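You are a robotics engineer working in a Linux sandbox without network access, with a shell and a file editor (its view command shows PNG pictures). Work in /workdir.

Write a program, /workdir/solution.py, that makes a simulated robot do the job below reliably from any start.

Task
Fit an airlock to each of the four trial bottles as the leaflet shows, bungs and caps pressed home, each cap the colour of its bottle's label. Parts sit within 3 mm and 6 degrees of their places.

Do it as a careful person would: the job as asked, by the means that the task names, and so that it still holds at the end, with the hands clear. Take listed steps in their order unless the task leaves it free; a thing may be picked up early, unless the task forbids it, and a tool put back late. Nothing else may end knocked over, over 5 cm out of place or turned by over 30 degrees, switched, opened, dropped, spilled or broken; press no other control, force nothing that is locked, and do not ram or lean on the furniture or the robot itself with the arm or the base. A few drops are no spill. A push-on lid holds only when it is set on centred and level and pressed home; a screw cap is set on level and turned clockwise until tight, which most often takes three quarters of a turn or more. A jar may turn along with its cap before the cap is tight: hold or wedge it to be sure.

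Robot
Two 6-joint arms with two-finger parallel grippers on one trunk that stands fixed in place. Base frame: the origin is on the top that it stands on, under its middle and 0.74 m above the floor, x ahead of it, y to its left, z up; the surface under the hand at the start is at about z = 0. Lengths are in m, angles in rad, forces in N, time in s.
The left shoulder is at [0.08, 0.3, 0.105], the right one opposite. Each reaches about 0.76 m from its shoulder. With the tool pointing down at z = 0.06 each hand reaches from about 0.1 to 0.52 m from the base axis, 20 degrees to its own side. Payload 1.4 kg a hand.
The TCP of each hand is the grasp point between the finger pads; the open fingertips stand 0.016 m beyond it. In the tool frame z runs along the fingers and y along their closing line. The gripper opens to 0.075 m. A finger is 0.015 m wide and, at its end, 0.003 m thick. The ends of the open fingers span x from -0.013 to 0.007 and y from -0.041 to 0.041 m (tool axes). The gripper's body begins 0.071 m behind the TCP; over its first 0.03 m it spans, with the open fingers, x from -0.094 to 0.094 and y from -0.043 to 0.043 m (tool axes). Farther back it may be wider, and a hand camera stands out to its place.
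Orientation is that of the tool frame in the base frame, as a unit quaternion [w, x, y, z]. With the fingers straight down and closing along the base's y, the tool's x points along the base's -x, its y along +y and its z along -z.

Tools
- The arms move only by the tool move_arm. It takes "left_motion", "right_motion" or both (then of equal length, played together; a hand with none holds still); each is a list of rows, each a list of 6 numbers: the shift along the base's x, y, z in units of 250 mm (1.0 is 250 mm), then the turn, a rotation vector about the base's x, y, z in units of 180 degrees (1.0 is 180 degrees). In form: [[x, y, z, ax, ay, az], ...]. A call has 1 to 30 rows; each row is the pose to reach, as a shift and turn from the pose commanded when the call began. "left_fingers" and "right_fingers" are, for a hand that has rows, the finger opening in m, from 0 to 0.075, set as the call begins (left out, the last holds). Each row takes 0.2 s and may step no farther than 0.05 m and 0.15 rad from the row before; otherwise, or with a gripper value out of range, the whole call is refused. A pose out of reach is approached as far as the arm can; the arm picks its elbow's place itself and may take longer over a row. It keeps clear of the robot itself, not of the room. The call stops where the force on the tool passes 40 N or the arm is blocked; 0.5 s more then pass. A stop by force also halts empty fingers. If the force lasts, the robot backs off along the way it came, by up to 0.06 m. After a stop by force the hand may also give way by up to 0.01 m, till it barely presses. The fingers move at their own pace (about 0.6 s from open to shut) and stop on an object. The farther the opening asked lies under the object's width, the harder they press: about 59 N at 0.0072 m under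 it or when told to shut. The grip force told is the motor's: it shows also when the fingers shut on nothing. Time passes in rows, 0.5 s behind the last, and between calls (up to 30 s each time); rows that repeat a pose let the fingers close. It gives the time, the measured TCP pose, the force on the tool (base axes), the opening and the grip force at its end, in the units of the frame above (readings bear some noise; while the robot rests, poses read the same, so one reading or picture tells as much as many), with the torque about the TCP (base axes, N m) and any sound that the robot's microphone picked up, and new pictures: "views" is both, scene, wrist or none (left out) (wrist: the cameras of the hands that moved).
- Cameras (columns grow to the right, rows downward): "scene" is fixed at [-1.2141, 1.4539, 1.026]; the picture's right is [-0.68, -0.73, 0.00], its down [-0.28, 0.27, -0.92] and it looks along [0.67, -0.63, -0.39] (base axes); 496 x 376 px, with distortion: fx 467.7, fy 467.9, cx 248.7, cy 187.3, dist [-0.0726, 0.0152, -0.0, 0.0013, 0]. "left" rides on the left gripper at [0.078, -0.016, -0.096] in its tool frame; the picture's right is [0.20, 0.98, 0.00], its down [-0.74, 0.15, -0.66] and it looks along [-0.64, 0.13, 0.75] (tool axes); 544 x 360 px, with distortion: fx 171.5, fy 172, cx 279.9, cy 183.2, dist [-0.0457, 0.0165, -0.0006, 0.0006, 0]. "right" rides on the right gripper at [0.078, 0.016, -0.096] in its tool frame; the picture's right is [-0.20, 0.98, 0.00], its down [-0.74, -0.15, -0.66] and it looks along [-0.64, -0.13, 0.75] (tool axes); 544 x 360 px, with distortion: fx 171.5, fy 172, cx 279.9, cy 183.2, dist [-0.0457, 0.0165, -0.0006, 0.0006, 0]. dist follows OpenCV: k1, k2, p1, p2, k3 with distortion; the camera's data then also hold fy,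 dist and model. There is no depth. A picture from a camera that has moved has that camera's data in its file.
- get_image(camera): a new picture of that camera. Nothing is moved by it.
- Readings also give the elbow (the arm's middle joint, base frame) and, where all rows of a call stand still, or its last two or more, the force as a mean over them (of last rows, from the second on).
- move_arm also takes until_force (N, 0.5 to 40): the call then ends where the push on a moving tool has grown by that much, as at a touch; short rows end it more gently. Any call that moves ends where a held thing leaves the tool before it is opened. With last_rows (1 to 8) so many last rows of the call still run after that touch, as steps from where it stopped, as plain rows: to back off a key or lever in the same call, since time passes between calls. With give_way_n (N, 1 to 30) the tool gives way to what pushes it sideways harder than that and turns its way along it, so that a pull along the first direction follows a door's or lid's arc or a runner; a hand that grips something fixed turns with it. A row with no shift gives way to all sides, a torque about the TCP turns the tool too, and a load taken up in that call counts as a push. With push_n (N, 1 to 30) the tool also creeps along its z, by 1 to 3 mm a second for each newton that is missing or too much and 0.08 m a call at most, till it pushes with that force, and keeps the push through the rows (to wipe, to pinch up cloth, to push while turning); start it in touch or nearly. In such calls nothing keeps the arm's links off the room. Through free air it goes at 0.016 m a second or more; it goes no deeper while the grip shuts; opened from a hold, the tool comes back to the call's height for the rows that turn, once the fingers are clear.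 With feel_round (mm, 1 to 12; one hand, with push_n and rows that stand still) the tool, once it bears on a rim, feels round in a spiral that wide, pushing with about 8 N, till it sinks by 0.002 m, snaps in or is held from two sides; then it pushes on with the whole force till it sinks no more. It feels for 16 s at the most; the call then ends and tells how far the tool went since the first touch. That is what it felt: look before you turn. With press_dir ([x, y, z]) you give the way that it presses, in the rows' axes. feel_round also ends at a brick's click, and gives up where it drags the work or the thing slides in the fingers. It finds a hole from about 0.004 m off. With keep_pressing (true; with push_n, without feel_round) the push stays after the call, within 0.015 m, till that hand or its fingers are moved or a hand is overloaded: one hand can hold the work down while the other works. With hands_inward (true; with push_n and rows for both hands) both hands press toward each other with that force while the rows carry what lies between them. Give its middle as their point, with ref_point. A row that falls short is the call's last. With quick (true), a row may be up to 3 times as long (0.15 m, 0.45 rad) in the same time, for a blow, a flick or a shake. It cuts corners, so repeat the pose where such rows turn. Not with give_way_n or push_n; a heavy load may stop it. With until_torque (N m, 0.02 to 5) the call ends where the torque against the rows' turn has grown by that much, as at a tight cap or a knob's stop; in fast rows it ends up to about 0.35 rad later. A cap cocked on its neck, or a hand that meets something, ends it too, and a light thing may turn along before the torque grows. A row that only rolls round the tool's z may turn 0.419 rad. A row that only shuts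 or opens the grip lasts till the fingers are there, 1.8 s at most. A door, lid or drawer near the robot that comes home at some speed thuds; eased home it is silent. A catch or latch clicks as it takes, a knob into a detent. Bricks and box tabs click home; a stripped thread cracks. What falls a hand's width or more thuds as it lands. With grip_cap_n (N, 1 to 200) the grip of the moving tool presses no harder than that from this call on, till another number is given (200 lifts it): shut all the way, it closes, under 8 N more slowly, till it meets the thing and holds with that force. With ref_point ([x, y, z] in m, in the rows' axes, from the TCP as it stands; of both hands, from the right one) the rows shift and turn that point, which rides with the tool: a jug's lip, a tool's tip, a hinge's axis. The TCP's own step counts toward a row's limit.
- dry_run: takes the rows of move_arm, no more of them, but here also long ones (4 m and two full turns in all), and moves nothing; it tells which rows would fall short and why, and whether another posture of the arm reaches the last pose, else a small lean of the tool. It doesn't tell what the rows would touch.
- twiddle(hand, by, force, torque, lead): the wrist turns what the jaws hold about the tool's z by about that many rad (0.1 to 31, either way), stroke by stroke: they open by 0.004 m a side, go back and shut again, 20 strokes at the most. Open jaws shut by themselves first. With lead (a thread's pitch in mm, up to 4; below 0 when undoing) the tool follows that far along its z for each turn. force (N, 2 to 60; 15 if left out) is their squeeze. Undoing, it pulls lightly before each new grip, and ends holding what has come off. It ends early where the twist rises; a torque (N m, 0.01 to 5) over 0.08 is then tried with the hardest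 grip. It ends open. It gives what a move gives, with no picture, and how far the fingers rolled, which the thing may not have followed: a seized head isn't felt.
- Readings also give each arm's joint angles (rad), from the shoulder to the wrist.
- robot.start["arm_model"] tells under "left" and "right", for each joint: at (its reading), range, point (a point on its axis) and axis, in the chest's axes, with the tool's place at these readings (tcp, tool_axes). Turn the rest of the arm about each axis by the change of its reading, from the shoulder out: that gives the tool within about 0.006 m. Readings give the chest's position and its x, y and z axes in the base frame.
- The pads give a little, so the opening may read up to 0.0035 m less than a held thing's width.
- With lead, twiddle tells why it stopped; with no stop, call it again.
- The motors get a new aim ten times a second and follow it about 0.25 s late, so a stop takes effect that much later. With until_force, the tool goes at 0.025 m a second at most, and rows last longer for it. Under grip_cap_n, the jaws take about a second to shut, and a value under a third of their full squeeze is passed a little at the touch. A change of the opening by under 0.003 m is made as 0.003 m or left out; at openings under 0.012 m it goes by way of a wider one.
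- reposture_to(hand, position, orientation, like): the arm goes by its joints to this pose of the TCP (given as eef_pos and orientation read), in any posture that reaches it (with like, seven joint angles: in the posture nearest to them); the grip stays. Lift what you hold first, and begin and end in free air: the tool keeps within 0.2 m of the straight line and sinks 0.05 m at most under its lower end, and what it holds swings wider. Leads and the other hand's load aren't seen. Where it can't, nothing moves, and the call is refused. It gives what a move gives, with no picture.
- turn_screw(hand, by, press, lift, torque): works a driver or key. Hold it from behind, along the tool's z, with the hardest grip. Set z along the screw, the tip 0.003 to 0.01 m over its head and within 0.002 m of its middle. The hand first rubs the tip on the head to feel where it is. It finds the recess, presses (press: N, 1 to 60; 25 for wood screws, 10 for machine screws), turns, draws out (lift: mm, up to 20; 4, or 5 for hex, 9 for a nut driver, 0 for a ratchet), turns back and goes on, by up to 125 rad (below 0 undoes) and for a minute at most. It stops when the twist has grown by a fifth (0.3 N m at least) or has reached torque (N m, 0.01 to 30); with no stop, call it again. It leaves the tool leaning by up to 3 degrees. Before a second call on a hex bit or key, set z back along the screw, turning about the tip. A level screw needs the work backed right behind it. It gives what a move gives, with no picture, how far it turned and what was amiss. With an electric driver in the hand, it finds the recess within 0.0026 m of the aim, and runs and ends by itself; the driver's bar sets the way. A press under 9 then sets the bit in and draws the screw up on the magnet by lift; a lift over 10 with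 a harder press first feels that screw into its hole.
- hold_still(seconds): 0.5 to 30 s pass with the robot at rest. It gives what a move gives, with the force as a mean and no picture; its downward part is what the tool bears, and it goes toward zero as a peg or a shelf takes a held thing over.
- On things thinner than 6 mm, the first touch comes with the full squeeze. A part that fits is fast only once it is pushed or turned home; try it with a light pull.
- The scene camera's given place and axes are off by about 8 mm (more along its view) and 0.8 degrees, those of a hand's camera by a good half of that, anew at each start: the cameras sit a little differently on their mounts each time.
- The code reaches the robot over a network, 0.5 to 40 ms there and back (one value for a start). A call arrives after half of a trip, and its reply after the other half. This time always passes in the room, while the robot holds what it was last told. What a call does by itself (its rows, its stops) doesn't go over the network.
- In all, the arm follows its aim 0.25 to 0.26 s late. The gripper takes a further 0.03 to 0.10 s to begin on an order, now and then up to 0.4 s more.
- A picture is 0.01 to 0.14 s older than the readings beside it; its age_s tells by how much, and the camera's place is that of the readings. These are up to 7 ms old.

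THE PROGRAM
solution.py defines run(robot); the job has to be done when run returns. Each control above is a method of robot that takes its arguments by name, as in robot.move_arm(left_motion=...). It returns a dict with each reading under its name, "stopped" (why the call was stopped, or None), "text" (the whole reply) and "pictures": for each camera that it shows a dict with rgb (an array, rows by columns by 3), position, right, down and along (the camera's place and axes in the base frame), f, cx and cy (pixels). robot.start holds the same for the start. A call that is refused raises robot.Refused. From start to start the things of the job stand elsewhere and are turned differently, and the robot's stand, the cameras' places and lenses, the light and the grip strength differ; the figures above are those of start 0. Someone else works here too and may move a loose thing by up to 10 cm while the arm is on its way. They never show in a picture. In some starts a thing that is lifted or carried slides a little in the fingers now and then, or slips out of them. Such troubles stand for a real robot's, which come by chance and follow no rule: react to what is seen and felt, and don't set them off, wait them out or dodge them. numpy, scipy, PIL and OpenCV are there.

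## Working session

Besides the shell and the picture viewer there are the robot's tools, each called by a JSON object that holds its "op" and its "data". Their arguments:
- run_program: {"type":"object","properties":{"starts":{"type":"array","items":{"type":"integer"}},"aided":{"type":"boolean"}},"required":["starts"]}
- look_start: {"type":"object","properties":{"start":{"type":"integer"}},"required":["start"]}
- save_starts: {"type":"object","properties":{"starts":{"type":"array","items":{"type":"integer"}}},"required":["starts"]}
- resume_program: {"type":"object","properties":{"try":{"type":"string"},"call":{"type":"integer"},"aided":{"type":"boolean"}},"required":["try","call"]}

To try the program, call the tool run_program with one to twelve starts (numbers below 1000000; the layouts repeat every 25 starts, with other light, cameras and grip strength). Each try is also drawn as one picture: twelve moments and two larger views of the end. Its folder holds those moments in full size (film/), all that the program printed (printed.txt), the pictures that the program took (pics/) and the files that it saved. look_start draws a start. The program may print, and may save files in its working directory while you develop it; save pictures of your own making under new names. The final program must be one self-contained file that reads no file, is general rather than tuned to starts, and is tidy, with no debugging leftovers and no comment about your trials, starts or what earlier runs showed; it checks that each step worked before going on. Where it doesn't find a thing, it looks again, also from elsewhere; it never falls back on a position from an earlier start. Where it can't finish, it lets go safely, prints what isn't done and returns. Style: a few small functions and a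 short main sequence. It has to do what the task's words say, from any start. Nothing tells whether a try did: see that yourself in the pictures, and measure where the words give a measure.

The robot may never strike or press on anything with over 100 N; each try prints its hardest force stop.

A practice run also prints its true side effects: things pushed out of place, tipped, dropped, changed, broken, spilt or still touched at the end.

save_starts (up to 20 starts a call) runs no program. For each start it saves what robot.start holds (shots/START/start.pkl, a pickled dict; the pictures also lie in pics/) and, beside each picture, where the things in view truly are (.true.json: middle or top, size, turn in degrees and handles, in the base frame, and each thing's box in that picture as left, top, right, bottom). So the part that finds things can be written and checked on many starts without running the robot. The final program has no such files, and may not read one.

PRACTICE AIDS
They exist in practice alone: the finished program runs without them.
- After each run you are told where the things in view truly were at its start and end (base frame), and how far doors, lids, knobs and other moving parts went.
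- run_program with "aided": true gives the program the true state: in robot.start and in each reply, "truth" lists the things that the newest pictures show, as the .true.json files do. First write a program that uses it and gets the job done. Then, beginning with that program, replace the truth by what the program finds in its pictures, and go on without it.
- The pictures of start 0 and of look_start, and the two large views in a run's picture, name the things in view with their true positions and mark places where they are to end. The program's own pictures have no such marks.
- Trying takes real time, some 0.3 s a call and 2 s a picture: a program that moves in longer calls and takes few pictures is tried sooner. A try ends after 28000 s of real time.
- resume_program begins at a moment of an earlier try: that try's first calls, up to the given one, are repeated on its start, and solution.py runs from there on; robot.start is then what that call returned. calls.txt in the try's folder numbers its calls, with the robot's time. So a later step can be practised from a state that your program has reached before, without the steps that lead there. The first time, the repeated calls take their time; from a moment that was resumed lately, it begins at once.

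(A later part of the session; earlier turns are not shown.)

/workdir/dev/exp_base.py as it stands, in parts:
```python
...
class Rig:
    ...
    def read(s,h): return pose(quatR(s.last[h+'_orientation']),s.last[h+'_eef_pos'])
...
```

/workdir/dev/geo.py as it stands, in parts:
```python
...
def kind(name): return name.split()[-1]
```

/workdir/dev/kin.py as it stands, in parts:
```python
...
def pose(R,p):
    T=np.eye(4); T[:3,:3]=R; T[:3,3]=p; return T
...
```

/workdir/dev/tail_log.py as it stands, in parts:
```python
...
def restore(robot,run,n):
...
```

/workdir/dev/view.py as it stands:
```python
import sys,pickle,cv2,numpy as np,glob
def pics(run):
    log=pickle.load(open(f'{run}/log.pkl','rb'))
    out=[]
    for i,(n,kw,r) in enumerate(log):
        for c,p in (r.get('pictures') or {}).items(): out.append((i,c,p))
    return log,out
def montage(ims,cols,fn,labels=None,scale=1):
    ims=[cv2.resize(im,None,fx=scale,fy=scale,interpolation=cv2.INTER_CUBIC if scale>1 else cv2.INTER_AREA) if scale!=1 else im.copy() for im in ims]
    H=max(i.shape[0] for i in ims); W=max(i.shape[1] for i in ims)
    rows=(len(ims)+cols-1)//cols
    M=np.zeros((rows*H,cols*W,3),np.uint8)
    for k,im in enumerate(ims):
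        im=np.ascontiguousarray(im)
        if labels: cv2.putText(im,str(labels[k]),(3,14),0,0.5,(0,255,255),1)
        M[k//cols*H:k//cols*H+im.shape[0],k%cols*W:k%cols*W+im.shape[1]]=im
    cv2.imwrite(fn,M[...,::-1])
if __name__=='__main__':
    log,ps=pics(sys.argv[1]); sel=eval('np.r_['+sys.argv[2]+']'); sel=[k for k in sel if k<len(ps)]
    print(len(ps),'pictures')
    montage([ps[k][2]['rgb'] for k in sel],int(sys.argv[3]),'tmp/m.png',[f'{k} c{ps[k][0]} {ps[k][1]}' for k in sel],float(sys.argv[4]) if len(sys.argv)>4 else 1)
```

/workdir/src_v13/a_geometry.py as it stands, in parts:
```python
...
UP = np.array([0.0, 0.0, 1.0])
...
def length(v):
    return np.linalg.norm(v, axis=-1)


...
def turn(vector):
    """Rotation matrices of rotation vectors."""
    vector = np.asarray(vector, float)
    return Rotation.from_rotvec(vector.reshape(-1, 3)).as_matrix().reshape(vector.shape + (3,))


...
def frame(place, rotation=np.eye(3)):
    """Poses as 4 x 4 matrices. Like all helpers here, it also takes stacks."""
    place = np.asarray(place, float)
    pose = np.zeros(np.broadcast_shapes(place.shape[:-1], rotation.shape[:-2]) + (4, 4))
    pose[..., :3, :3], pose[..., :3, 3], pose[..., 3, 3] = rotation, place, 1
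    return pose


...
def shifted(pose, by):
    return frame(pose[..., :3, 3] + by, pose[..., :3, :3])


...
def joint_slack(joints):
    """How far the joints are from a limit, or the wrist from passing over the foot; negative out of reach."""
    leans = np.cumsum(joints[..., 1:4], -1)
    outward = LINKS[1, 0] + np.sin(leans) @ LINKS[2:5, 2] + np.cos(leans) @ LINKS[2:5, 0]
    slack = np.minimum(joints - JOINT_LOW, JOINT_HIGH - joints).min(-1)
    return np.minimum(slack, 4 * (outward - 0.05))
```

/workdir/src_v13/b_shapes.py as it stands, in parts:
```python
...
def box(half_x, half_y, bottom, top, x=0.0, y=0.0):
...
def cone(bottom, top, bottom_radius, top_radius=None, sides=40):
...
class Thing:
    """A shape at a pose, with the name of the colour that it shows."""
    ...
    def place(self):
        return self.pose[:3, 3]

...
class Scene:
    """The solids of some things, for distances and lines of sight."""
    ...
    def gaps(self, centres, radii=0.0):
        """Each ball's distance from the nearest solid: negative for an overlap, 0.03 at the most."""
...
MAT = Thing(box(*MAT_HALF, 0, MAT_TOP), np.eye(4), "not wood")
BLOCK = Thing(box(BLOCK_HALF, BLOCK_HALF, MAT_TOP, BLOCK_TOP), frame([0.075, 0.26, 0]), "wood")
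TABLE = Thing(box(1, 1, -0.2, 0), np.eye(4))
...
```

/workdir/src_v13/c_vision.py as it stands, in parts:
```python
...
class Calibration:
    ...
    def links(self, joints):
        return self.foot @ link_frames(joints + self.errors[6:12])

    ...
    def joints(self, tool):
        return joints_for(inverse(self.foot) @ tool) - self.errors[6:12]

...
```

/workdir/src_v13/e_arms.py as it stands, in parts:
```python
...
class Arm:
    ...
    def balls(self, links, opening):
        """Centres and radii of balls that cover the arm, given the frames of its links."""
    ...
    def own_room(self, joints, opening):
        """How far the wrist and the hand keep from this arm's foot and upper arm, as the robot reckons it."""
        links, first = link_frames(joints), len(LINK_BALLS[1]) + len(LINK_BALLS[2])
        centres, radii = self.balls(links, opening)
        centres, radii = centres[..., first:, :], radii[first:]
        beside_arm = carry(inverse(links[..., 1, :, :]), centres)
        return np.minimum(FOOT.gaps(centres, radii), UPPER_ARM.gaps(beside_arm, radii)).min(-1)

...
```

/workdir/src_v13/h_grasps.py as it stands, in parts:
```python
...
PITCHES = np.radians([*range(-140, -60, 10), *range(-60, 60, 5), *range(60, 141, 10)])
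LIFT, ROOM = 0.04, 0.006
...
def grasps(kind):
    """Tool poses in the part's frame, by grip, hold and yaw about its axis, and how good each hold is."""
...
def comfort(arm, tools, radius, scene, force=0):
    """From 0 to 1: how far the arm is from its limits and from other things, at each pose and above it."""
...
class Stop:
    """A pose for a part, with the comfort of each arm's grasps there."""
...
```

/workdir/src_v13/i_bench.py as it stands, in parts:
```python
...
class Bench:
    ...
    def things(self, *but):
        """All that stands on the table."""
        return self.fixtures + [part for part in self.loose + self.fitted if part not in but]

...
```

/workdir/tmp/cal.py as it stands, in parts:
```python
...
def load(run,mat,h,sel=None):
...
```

```bash
cd /workdir && export PYTHONPATH=dev:$PYTHONPATH && cat > dev/pool.py <<'E'
"layouts and calibrations of earlier runs, to be combined offline"
from lib import *
exec(open('dev/tail_log.py').read())
def first_cp(run):
    c=sorted(int(f.split('cp')[-1][:-4]) for f in glob.glob(f'runs/{run}/cp*')); return c[0] if c and c[0]<75 else None
def origin_of(B):
    m=np.mean([a.foot-a.model.foot[:3,3] for a in B.arms],0)
    return np.array([min((.305,.355),key=lambda x:abs(x-m[0])),min((-.1,-.05,0,.05,.1),key=lambda y:abs(y-m[1])),0])
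RUNS=[r for r in sorted(os.listdir('runs')) if r[:3] in('029','032','036','037','038','044','071','073','075') and first_cp(r)]
def calibrations():
    if not os.path.exists('tmp/cals.pkl'):
        out=[]
        for r in RUNS:
            B,_=restore(None,r,first_cp(r)); o=origin_of(B)
            out.append((r,o,[(shifted(a.model.rough_foot,o),a.model.rough_mount,a.model.errors,a.foot) for a in B.arms]))
        pickle.dump(out,open('tmp/cals.pkl','wb'))
    return pickle.load(open('tmp/cals.pkl','rb'))
def layout(k):
    r=[r for r in RUNS if int(r.split('start')[1])%25==k][-1]; B,_=restore(None,r,first_cp(r)); B.origin=origin_of(B)
    B.plain=[f for f in B.fixtures if f.place[0]+B.origin[0]>.13 or f in (MAT,TABLE,BLOCK)]
    return B
def calibrate(B,cal):
    B.fixtures=list(B.plain)
    for a,(f,m,e,foot) in zip(B.arms,cal[2]):
        a.model.rough_foot,a.model.rough_mount,a.model.errors,a.foot,a.shunned=shifted(f,-B.origin),m,e,foot,[]
        p=a.model.foot[:3,3]*[1,1,0]
        B.fixtures+=[Thing(cone(0,0.15,0.055)+box(0.045,0.105,0,0.025),frame(p)),Thing(cone(0,0.9,0.04),frame(p-a.foot))]
E
cat > tmp/marg.py <<'E'
from pool import *
from multiprocessing import Pool
C=calibrations()
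def job(k):
    B=layout(k); parts=list(B.loose); out=[]; n0=len(B.fixtures)
    for p in parts:
        B.loose=[p]; E=[]
        for i,c in enumerate(C[::-1]):
            calibrate(B,c); E.append(Stop(B,p,p.pose).ease.max())
            if i==1 and min(E)>.6 or i==7 and min(E)>.3: break
        else: out.append(f'{k} {p.colour} {(p.place+B.origin)*1000} zero {np.mean(np.array(E)==0):.2f} q {np.percentile(E,[0,5,25,50]).round(3).tolist()}')
    assert len(B.fixtures)==n0,(n0,len(B.fixtures))
    return out
if __name__=='__main__':
    print(len(C))
    with Pool(2,maxtasksperchild=1) as P:
        for o in P.imap(job,range(25)):
            for l in o: print(l,flush=True)
E
(ulimit -v 3000000; OMP_NUM_THREADS=1 timeout 570 python3 tmp/marg.py 2>&1 | tail -50)
```

```text
102
0 bung [169.4 300.1  16.3] zero 0.00 q [0.049, 0.198, 0.355, 0.425]
6 body [175.80091252 278.96291379  17.        ] zero 0.53 q [0.0, 0.0, 0.0, 0.0]
```

```bash
cd /workdir && export PYTHONPATH=dev:$PYTHONPATH && pkill -f marg.py; sed -i 's/enumerate(C\[::-1\])/enumerate(C[::-3])/; s/P.imap(job,range(25))/P.imap(job,range(7,25))/; s/Pool(2,/Pool(1,/' tmp/marg.py && (ulimit -v 3000000; OMP_NUM_THREADS=1 nohup timeout 3000 python3 tmp/marg.py > tmp/marg.txt 2>&1 &) ; grep -h "plan.*body.*\[-17[0-9]" runs/*_start[1-9]06/trace.txt | cut -c1-140; cat > tmp/why.py <<'E'
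from pool import *
C=calibrations(); k=int(sys.argv[1]); at=np.array(eval(sys.argv[2]))/1000
B=layout(k); p=min(B.loose,key=lambda p:length((p.place+B.origin)[:2]-at)); B.loose=[p]; print((p.place+B.origin)*1000,p.axis)
G,_=grasps(p.kind); pit=np.degrees(np.tile(PITCHES,3))
for c in C[::-12]:
    calibrate(B,c); scene=Scene(B.things(p))
    for arm in B.arms:
        best=None
        for gi,(tools,radius) in enumerate(zip(p.pose@G,p.kind.grips[:,1])):
            J=arm.model.joints(shifted(tools[...,None,:,:],np.linspace(0,LIFT,3)[:,None]*UP))
            sl=joint_slack(J).min(-1); ok=(sl>-.05)&(np.abs(tools[...,2,1])<.8)
            if not ok.any(): continue
            ce,ra=arm.balls(arm.model.links(J[ok]),2*(radius+ROOM)); g=scene.gaps(ce,ra); rel=(g/np.clip(.5*ra,.002,.012))
            own=arm.own_room(J[ok],2*(radius+ROOM)).min(1)
            F=np.c_[(sl[ok]-.03)/.17,(J[ok][...,2].min(1)-.45)/.5,(1.55-np.abs(J[ok][...,4]).max(1))/.7,(rel.min((1,2))-.2),(own-.002)/.016]
            i=F.min(1).argmax()
            if best is None or F[i].min()>best[0]: best=(F[i].min(),f'grip {gi} pitch {pit[np.argwhere(ok)[i][0]]:.0f} F {F[i].round(2).tolist()} ball {rel[i].min(0).argmin()} q {J[ok][i][0].round(2).tolist()}')
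        print(c[0][-3:],arm.side,best and best[1])
E
(ulimit -v 3000000; OMP_NUM_THREADS=1 timeout 300 python3 tmp/why.py 6 177,279)
```

```text
c266 t492 plan left body [-178.4  230.6   17. ] tilt 90 pitch -110 merit 0.13 DETOUR [-175.  435.   17.]
c277 t519 plan left body [-180.5  230.9   17. ] tilt 90 pitch -120 merit 0.13 DETOUR [-175.  435.   17.]
c280 t532 plan left body [-180.5  230.9   17. ] tilt 90 pitch -110 merit 0.07 DETOUR [-175.  435.   17.]
c296 t564 plan left body [-175.  435.   17.] tilt 90 pitch 55 merit 0.89 goal
c300 t575 plan left body [-172.9  441.1   16.8] tilt 90 pitch 55 merit 0.89 goal
c244 t470 plan left body [-179.1  229.3   17. ] tilt 90 pitch -120 merit 0.01 DETOUR [-175.  435.   17.]
c261 t511 plan left body [-175.  435.   17.] tilt 90 pitch 55 merit 0.89 goal
c248 t466 plan left body [-178.7  229.    17. ] tilt 90 pitch -120 merit 0.01 DETOUR [-175.  435.   17.]
c265 t505 plan left body [-175.  435.   17.] tilt 90 pitch 55 merit 0.89 goal
c257 t490 plan left body [-178.6  229.6   17. ] tilt 90 pitch -120 merit 0.01 DETOUR [-175.  435.   17.]
c274 t529 plan left body [-175.  435.   17.] tilt 90 pitch 55 merit 0.89 goal
c305 t565 plan left body [-178.6  229.6   17. ] tilt 90 pitch -120 merit 0.01 DETOUR [-175.  435.   17.]
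c320 t599 plan left body [-175.  435.   17.] tilt 90 pitch 55 merit 0.89 goal
c326 t610 plan left body [-171.4  443.7   16.8] tilt 90 pitch 55 merit 0.89 goal
c266 t500 plan left body [-179.1  229.5   17. ] tilt 90 pitch -120 merit 0.02 DETOUR [-175.  435.   17.]
c281 t534 plan left body [-175.  435.   17.] tilt 90 pitch 55 merit 0.89 goal
c285 t541 plan left body [-175.3  437.6   16.8] tilt 90 pitch 55 merit 0.89 goal
c262 t489 plan left body [-179.   229.4   17. ] tilt 90 pitch -110 merit 0.02 DETOUR [-175.  435.   17.]
c279 t530 plan left body [-175.  435.   17.] tilt 90 pitch 55 merit 0.89 goal
c278 t553 plan left body [-179.2  229.    17. ] tilt 90 pitch -120 merit 0.01 DETOUR [-175.  435.   17.]
c296 t596 plan left body [-175.  435.   17.] tilt 90 pitch 55 merit 0.89 goal
c301 t604 plan left body [-175.1  434.9   17. ] tilt 90 pitch 55 merit 0.89 goal
[175.8 279.   17. ] [-1.   0.2  0. ]
823 left grip 1 pitch -90 F [1.07, 3.91, 1.57, 0.24, -0.11] ball 7 q [-0.8, -0.23, 2.53, 1.13, -0.45, -0.65]
823 right grip 1 pitch -110 F [2.02, 0.85, 1.59, -0.36, 1.75] ball 38 q [1.24, 0.95, 1.0, 0.66, -0.44, 1.38]
821 left grip 0 pitch -120 F [0.57, 3.43, 1.89, -0.13, 0.24] ball 31 q [0.05, 0.24, 2.24, 1.24, 0.23, 0.27]
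821 right grip 2 pitch 130 F [1.49, 0.7, 1.12, -1.28, 1.75] ball 42 q [1.26, 0.96, 0.95, 0.89, -0.77, -1.78]
620 left grip 1 pitch -90 F [1.06, 3.91, 1.57, 0.07, 0.24] ball 7 q [-0.71, -0.21, 2.52, 1.13, -0.45, -0.66]
620 right grip 1 pitch -110 F [1.52, 0.68, 1.56, -0.36, 1.75] ball 38 q [1.2, 0.99, 0.94, 0.82, -0.46, 1.35]
414 left grip 0 pitch -120 F [0.47, 3.4, 1.92, -0.13, 0.27] ball 31 q [0.02, 0.25, 2.23, 1.26, 0.21, 0.32]
414 right grip 1 pitch -110 F [1.73, 0.75, 1.59, -0.36, 1.75] ball 38 q [1.22, 0.97, 0.96, 0.75, -0.43, 1.43]
308 left grip 0 pitch -120 F [0.46, 3.4, 1.94, -0.13, 0.38] ball 31 q [0.01, 0.26, 2.23, 1.26, 0.19, 0.35]
308 right grip 2 pitch -110 F [1.96, 0.83, 1.62, -0.24, 1.75] ball 42 q [1.26, 0.95, 1.0, 0.68, -0.41, 1.41]
313 left grip 0 pitch -120 F [0.8, 3.51, 1.92, -0.13, -0.23] ball 31 q [0.03, 0.19, 2.29, 1.2, 0.21, 0.34]
313 right grip 1 pitch -110 F [1.38, 0.63, 1.57, -0.46, 1.75] ball 42 q [1.21, 1.0, 0.92, 0.78, -0.45, 1.3]
112 left grip 1 pitch -90 F [1.07, 3.92, 1.61, 0.19, 0.19] ball 7 q [-0.76, -0.23, 2.53, 1.13, -0.43, -0.66]
112 right grip 1 pitch -110 F [1.66, 0.72, 1.59, -0.36, 1.75] ball 38 q [1.23, 0.98, 0.95, 0.7, -0.44, 1.38]
110 left grip 1 pitch -120 F [0.25, 3.44, 1.93, 0.24, -0.03] ball 19 q [0.02, 0.25, 2.25, 1.29, 0.2, 0.38]
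110 right grip 1 pitch -110 F [1.64, 0.72, 1.66, -0.36, 1.75] ball 38 q [1.24, 0.97, 0.95, 0.71, -0.39, 1.45]
107 left grip 0 pitch -110 F [1.16, 3.71, 1.69, -0.3, -0.08] ball 14 q [0.22, 0.05, 2.4, 1.13, 0.37, 0.58]
107 right grip 1 pitch -110 F [1.7, 0.74, 1.55, -0.59, 1.75] ball 42 q [1.2, 1.0, 0.96, 0.8, -0.46, 1.4]
```

```bash
cd /workdir && export PYTHONPATH=dev:$PYTHONPATH && sed -e 's/C\[::-12\]/C[::-36]/; s/if best is None or F\[i\].min()>best\[0\]: best=/best=/; s/^        print(c\[0\]/            print(c[0]/' tmp/why.py > tmp/why2.py && (ulimit -v 3000000; OMP_NUM_THREADS=1 timeout 300 python3 tmp/why2.py 6 177,279); cat tmp/marg.txt; ls runs/076_start906/pics | head -40 | tr '\n' ' '
```

```text
[175.8 279.   17. ] [-1.   0.2  0. ]
823 left grip 0 pitch -120 F [0.71, 3.48, 1.96, -0.13, 0.08] ball 31 q [-0.01, 0.22, 2.27, 1.22, 0.18, 0.37]
823 left grip 1 pitch -90 F [1.07, 3.91, 1.57, 0.24, -0.11] ball 7 q [-0.8, -0.23, 2.53, 1.13, -0.45, -0.65]
823 left grip 2 pitch -90 F [0.83, 3.98, 1.6, -0.04, -0.18] ball 41 q [-0.86, -0.28, 2.56, 1.17, -0.43, -0.71]
823 left grip 3 pitch -100 F [1.75, 3.51, 2.05, -0.52, 0.11] ball 36 q [-0.08, -0.05, 2.32, 1.03, 0.12, 0.17]
823 right grip 0 pitch -100 F [2.5, 1.01, 1.85, -0.48, 1.75] ball 42 q [1.26, 0.88, 1.09, 0.61, -0.26, 1.41]
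823 right grip 1 pitch -110 F [2.02, 0.85, 1.59, -0.36, 1.75] ball 38 q [1.24, 0.95, 1.0, 0.66, -0.44, 1.38]
823 right grip 2 pitch -110 F [2.26, 0.93, 1.61, -0.48, 1.75] ball 42 q [1.27, 0.93, 1.04, 0.63, -0.42, 1.41]
823 right grip 3 pitch -80 F [2.98, 1.17, 2.06, -1.75, 1.75] ball 21 q [1.3, 0.81, 1.16, 0.56, 0.11, 1.45]
414 left grip 0 pitch -120 F [0.47, 3.4, 1.92, -0.13, 0.27] ball 31 q [0.02, 0.25, 2.23, 1.26, 0.21, 0.32]
414 left grip 1 pitch -90 F [1.0, 3.9, 1.61, -0.23, -0.12] ball 42 q [-0.73, -0.22, 2.52, 1.14, -0.42, -0.65]
414 left grip 2 pitch -120 F [0.36, 3.64, 1.83, -0.57, -0.19] ball 19 q [0.14, 0.22, 2.34, 1.27, 0.27, 0.53]
414 left grip 3 pitch -100 F [1.55, 3.45, 1.99, -0.52, 0.55] ball 36 q [-0.04, -0.01, 2.29, 1.07, 0.16, 0.14]
414 right grip 0 pitch -100 F [2.31, 0.94, 1.85, -0.75, 1.75] ball 42 q [1.24, 0.9, 1.06, 0.7, -0.25, 1.46]
414 right grip 1 pitch -110 F [1.73, 0.75, 1.59, -0.36, 1.75] ball 38 q [1.22, 0.97, 0.96, 0.75, -0.43, 1.43]
414 right grip 2 pitch -110 F [2.04, 0.85, 1.61, -0.77, 1.75] ball 42 q [1.25, 0.95, 1.01, 0.72, -0.42, 1.47]
414 right grip 3 pitch 80 F [2.89, 1.14, 1.93, -1.6, 1.75] ball 10 q [1.45, 0.85, 1.14, 0.63, 0.2, -1.49]
112 left grip 0 pitch -120 F [0.64, 3.46, 1.92, -0.13, 0.28] ball 31 q [0.02, 0.23, 2.26, 1.23, 0.2, 0.34]
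112 left grip 1 pitch -90 F [1.07, 3.92, 1.61, 0.19, 0.19] ball 7 q [-0.76, -0.23, 2.53, 1.13, -0.43, -0.66]
112 left grip 2 pitch -90 F [0.82, 3.99, 1.64, -0.48, -0.14] ball 41 q [-0.83, -0.28, 2.57, 1.17, -0.41, -0.73]
112 left grip 3 pitch -100 F [1.7, 3.49, 2.0, -0.52, 0.42] ball 36 q [-0.04, -0.03, 2.31, 1.04, 0.15, 0.16]
112 right grip 0 pitch -100 F [2.2, 0.91, 1.85, -1.06, 1.75] ball 42 q [1.25, 0.91, 1.04, 0.65, -0.25, 1.41]
112 right grip 1 pitch -110 F [1.66, 0.72, 1.59, -0.36, 1.75] ball 38 q [1.23, 0.98, 0.95, 0.7, -0.44, 1.38]
112 right grip 2 pitch -110 F [1.93, 0.82, 1.61, -0.76, 1.75] ball 42 q [1.26, 0.96, 0.99, 0.67, -0.42, 1.42]
112 right grip 3 pitch 80 F [2.61, 1.05, 1.93, -1.86, 1.75] ball 31 q [1.46, 0.87, 1.1, 0.61, 0.2, -1.54]
102
000_left.json 000_left.png 000_right.json 000_right.png 000_scene.json 000_scene.png 003_left.json 003_left.png 006_left.json 006_left.png 008_left.json 008_left.png 012_left.json 012_left.png 016_left.json 016_left.png 019_left.json 019_left.png 023_left.json 023_left.png 026_left.json 026_left.png 029_left.json 029_left.png 032_left.json 032_left.png 034_left.json 034_left.png 038_right.json 038_right.png 041_right.json 041_right.png 043_right.json 043_right.png 047_right.json 047_right.png 051_right.json 051_right.png 054_right.json 054_right.png 
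```

View /workdir/runs/076_start906/film.png

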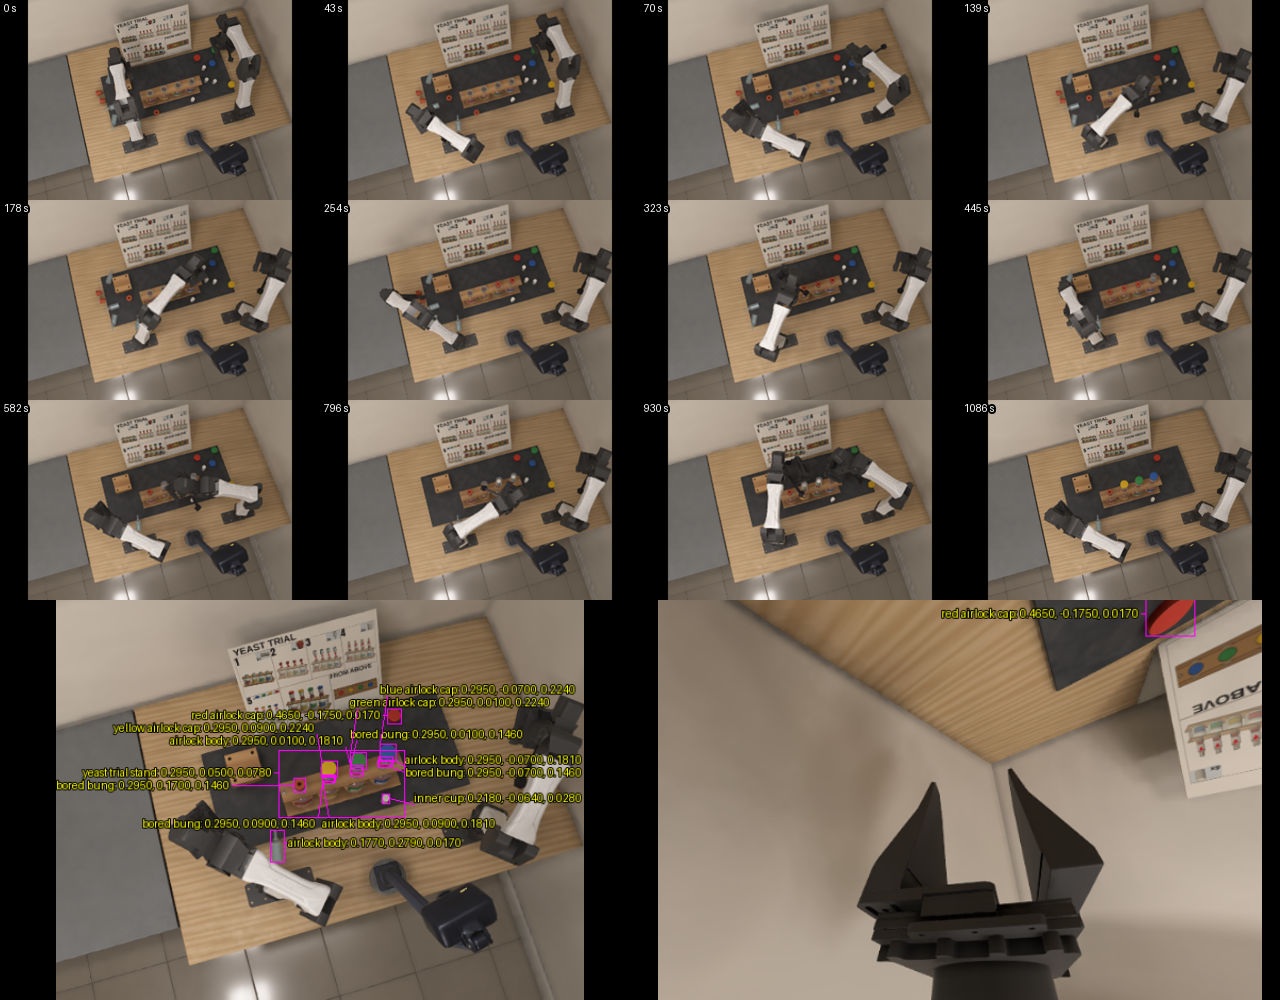

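```bash
cd /workdir && export PYTHONPATH=dev:$PYTHONPATH; cat > tmp/skew.py <<'E'
from pool import *
C=calibrations(); k=int(sys.argv[1]); at=np.array(eval(sys.argv[2]))/1000
B=layout(k); p=min(B.loose,key=lambda p:length((p.place+B.origin)[:2]-at)); B.loose=[p]
G,_=grasps(p.kind)
for c in C[::-17]:
    calibrate(B,c); scene=Scene(B.things(p)); row=[]
    for sk in (-30,-20,-10,0,10,20,30):
        S=frame(np.zeros(3),turn(np.radians(sk)*UP))
        E=np.array([[comfort(a,t@S,r,scene).max() for t,r in zip(p.pose@G,p.kind.grips[:,1])] for a in B.arms]); i=np.unravel_index(E.argmax(),E.shape)
        row.append(f'{E.max():.2f}{"LR"[i[0]]}{i[1]}')
    print(c[0][-3:],*row,flush=True)
E
(ulimit -v 3000000; OMP_NUM_THREADS=1 timeout 400 python3 tmp/skew.py 6 177,279); cat tmp/marg.txt
```

```text
823 0.98L3 0.66L3 0.13L3 0.00L0 0.00L0 0.00L0 0.12L1
814 0.98L3 0.66L3 0.22L3 0.01L1 0.01L0 0.11L1 0.34L0
416 0.98L3 0.80L0 0.23L3 0.00L0 0.00L0 0.02L2 0.27L1
302 0.98L3 0.56L3 0.06L1 0.00L1 0.00L0 0.02L2 0.28L1
121 0.90L3 0.77L0 0.12L0 0.00L0 0.00L0 0.04L1 0.25L1
109 0.98L3 0.90L0 0.33L3 0.00L0 0.00L0 0.00L2 0.11L1
102
```

```bash
cd /workdir; cat tmp/marg.txt; md5sum solution.py final_v13.py; wc -l src/*; cat src/h_grasps.py
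```

```text
102
9e1f4e4dee1260c35857d80613056fa5  solution.py
9e1f4e4dee1260c35857d80613056fa5  final_v13.py
  136 src/a_geometry.py
  132 src/b_shapes.py
  241 src/c_vision.py
  262 src/d_parts.py
  230 src/e_arms.py
   62 src/f_routes.py
   56 src/g_survey.py
  110 src/h_grasps.py
  157 src/i_bench.py
  266 src/j_skills.py
   72 src/k_checks.py
  102 src/l_main.py
 1826 total
# ---------------------------------------------------------------------------- choosing grasps

YAWS = np.radians(np.arange(-180, 180, 10))
PITCHES = np.radians([*range(-140, -60, 10), *range(-60, 60, 5), *range(60, 141, 10)])
LIFT, ROOM = 0.04, 0.006
FINGERTIP = np.array([[0.007, 0, 0.013], [-0.006, 0, 0.013]])


def grasps(kind):
    """Tool poses in the part's frame, by grip, hold and yaw about its axis, and how good each hold is."""
    pitch, depth = (a.ravel() for a in np.meshgrid(PITCHES, [0.003, 0.007, 0.01]))
    pinch = np.c_[np.full_like(depth, -0.001), 0 * depth, depth]
    down = np.c_[np.sin(pitch), 0 * pitch, np.cos(pitch)]
    height = kind.grips[:, :1] + dot(FINGERTIP[:, None] - pinch, down).max(0)
    poses = frame(height[..., None, None] * UP, hand_rotation(YAWS, pitch[:, None])) @ frame(-pinch)[:, None]
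    liking = (1 - (depth / 0.014) ** 3) * (1 - 0.2 * np.abs(np.abs(pitch) - 0.5))
    return poses, liking * 0.85 ** np.arange(len(kind.grips))[:, None]


def comfort(arm, tools, radius, scene, force=0):
    """From 0 to 1: how far the arm is from its limits and from other things, at each pose and above it."""
    joints = arm.model.joints(shifted(tools[..., None, :, :], np.linspace(0, LIFT, 3)[:, None] * UP))
    ease = arm.readiness(joints).min(-1) * ramp(np.abs(tools[..., 2, 1]), 0.8, 0)
    able = ease > 0
    if able.any():
        pressing = arm.bent(joints[able, 0], tools[able, :3, 3], force)
        centres, radii = arm.balls(arm.model.links(joints[able]), 2 * (radius + ROOM))
        gaps = scene.gaps(centres, radii)
        room = ramp((gaps / np.clip(0.5 * radii, 0.002, 0.012)).min((1, 2)), 0.2, 1.2) * (0.7 + 10 * gaps.mean((1, 2)))
        room *= ramp(arm.own_room(joints[able], 2 * (radius + ROOM)).min(1), 0.002, 0.018)
        room *= ramp(arm.own_room(pressing, 2 * radius), -0.015, 0.005)
        ease[able] *= room * ramp(joint_slack(pressing), -0.1, 0.08)
    return ease


class Stop:
    """A pose for a part, with the comfort of each arm's grasps there."""

    def __init__(self, bench, part, pose, force=0, without=None):
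        self.part, self.pose, (self.grasps, self.liking) = part, pose, grasps(part.kind)
        scene = Scene(bench.things(part, without))
        self.ease = np.array([[comfort(arm, tools, radius, scene, force)
                               for tools, radius in zip(pose @ self.grasps, part.kind.grips[:, 1])]
                              for arm in bench.arms])


class Move:
    """The best way for either arm to bring a part from one stop to another."""

    def __init__(self, bench, start, end):
        merits = np.sqrt(start.ease.max(-1) * end.ease.max(-1)) * start.liking
        side, grip, hold = np.unravel_index(merits.argmax(), merits.shape)
        self.merit, self.arm, self.part, self.goal = merits.max(), bench.arms[side], start.part, end.pose
        self.grasp = start.grasps[grip, hold, start.ease[side, grip, hold].argmax()]
        self.radius = start.part.kind.grips[grip, 1]


def best_of(moves):
    return max(moves, key=lambda move: move.merit)


def spare_poses(bench, part, away_from=None):
    """Ways to lay the part down, or to stand it up, at a few roomy and level spots near it."""
    spots = np.mgrid[-0.25:0.13:0.015, -0.48:0.46:0.015, 0:1].reshape(3, -1).T
    spots[:, 2], level = ground_height(spots), turn(YAWS[::4, None] * UP)[:, 0]
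    spots = spots[np.ptp(ground_height(spots[:, None] + (part.kind.half_length + 0.015) * level), axis=1) == 0]
    scene, chosen = Scene([thing for thing in bench.things(part) if thing not in (MAT, TABLE)]), []
    merit = 2 * scene.gaps(spots, part.kind.half_length + 0.02) + scene.gaps(spots + 0.09 * UP, 0.06)
    merit -= 0.05 * length(spots - part.place) + (length(spots - away_from.place) < 0.18 if away_from else 0)
    for _ in range(3):
        chosen.append(spots[merit.argmax()])
        merit[length(spots - chosen[-1]) < 0.1] = -1
    if part.kind is BODY:
        axes = level
    elif part.axis[2] < -0.5:
        axes = np.vstack([level, UP, -UP])
    else:
        axes = UP[None] if part.kind is CAP else np.vstack([level, UP])
    return resting(part.kind, frame_along(np.array(chosen)[:, None], axes).reshape(-1, 4, 4))


def detour(bench, part, end=None, away_from=None):
    """The best move to a spare pose, such that the part can go on from there to the end."""
    start, moves = Stop(bench, part, part.pose), []
    for stop in (Stop(bench, part, pose) for pose in spare_poses(bench, part, away_from)):
        moves.append(Move(bench, start, stop))
        moves[-1].merit *= 0.05 + 0.7 * (Move(bench, stop, end).merit if end else 0)
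    return best_of(moves)


def clearing(bench, part):
    """Moves that take a neighbour away from the part, rated by how much easier that makes it to get at."""
    for neighbour in [other for other in bench.loose if 0 < length(other.place - part.place) < 0.15]:
        move = detour(bench, neighbour, away_from=part)
        move.merit *= 0.1 + Stop(bench, part, part.pose, without=neighbour).ease.max()
        yield move


def plan(bench, parts, goal):
    """Move one of the parts to the goal; failing that, to where it is easier to take, or clear its neighbour."""
    end = Stop(bench, parts[0], goal, parts[0].kind.push)
    end.ease[:, parts[0].kind.low] = 0
    move = best_of(Move(bench, Stop(bench, part, part.pose), end) for part in parts)
    if move.merit < 0.35:
        move = best_of([move] + [detour(bench, part, end) for part in parts])
    if move.merit < 0.02:
        move = best_of([move, *clearing(bench, move.part)])
    if not move.merit:
        raise Trouble("neither hand can get at the part")
    return move
```

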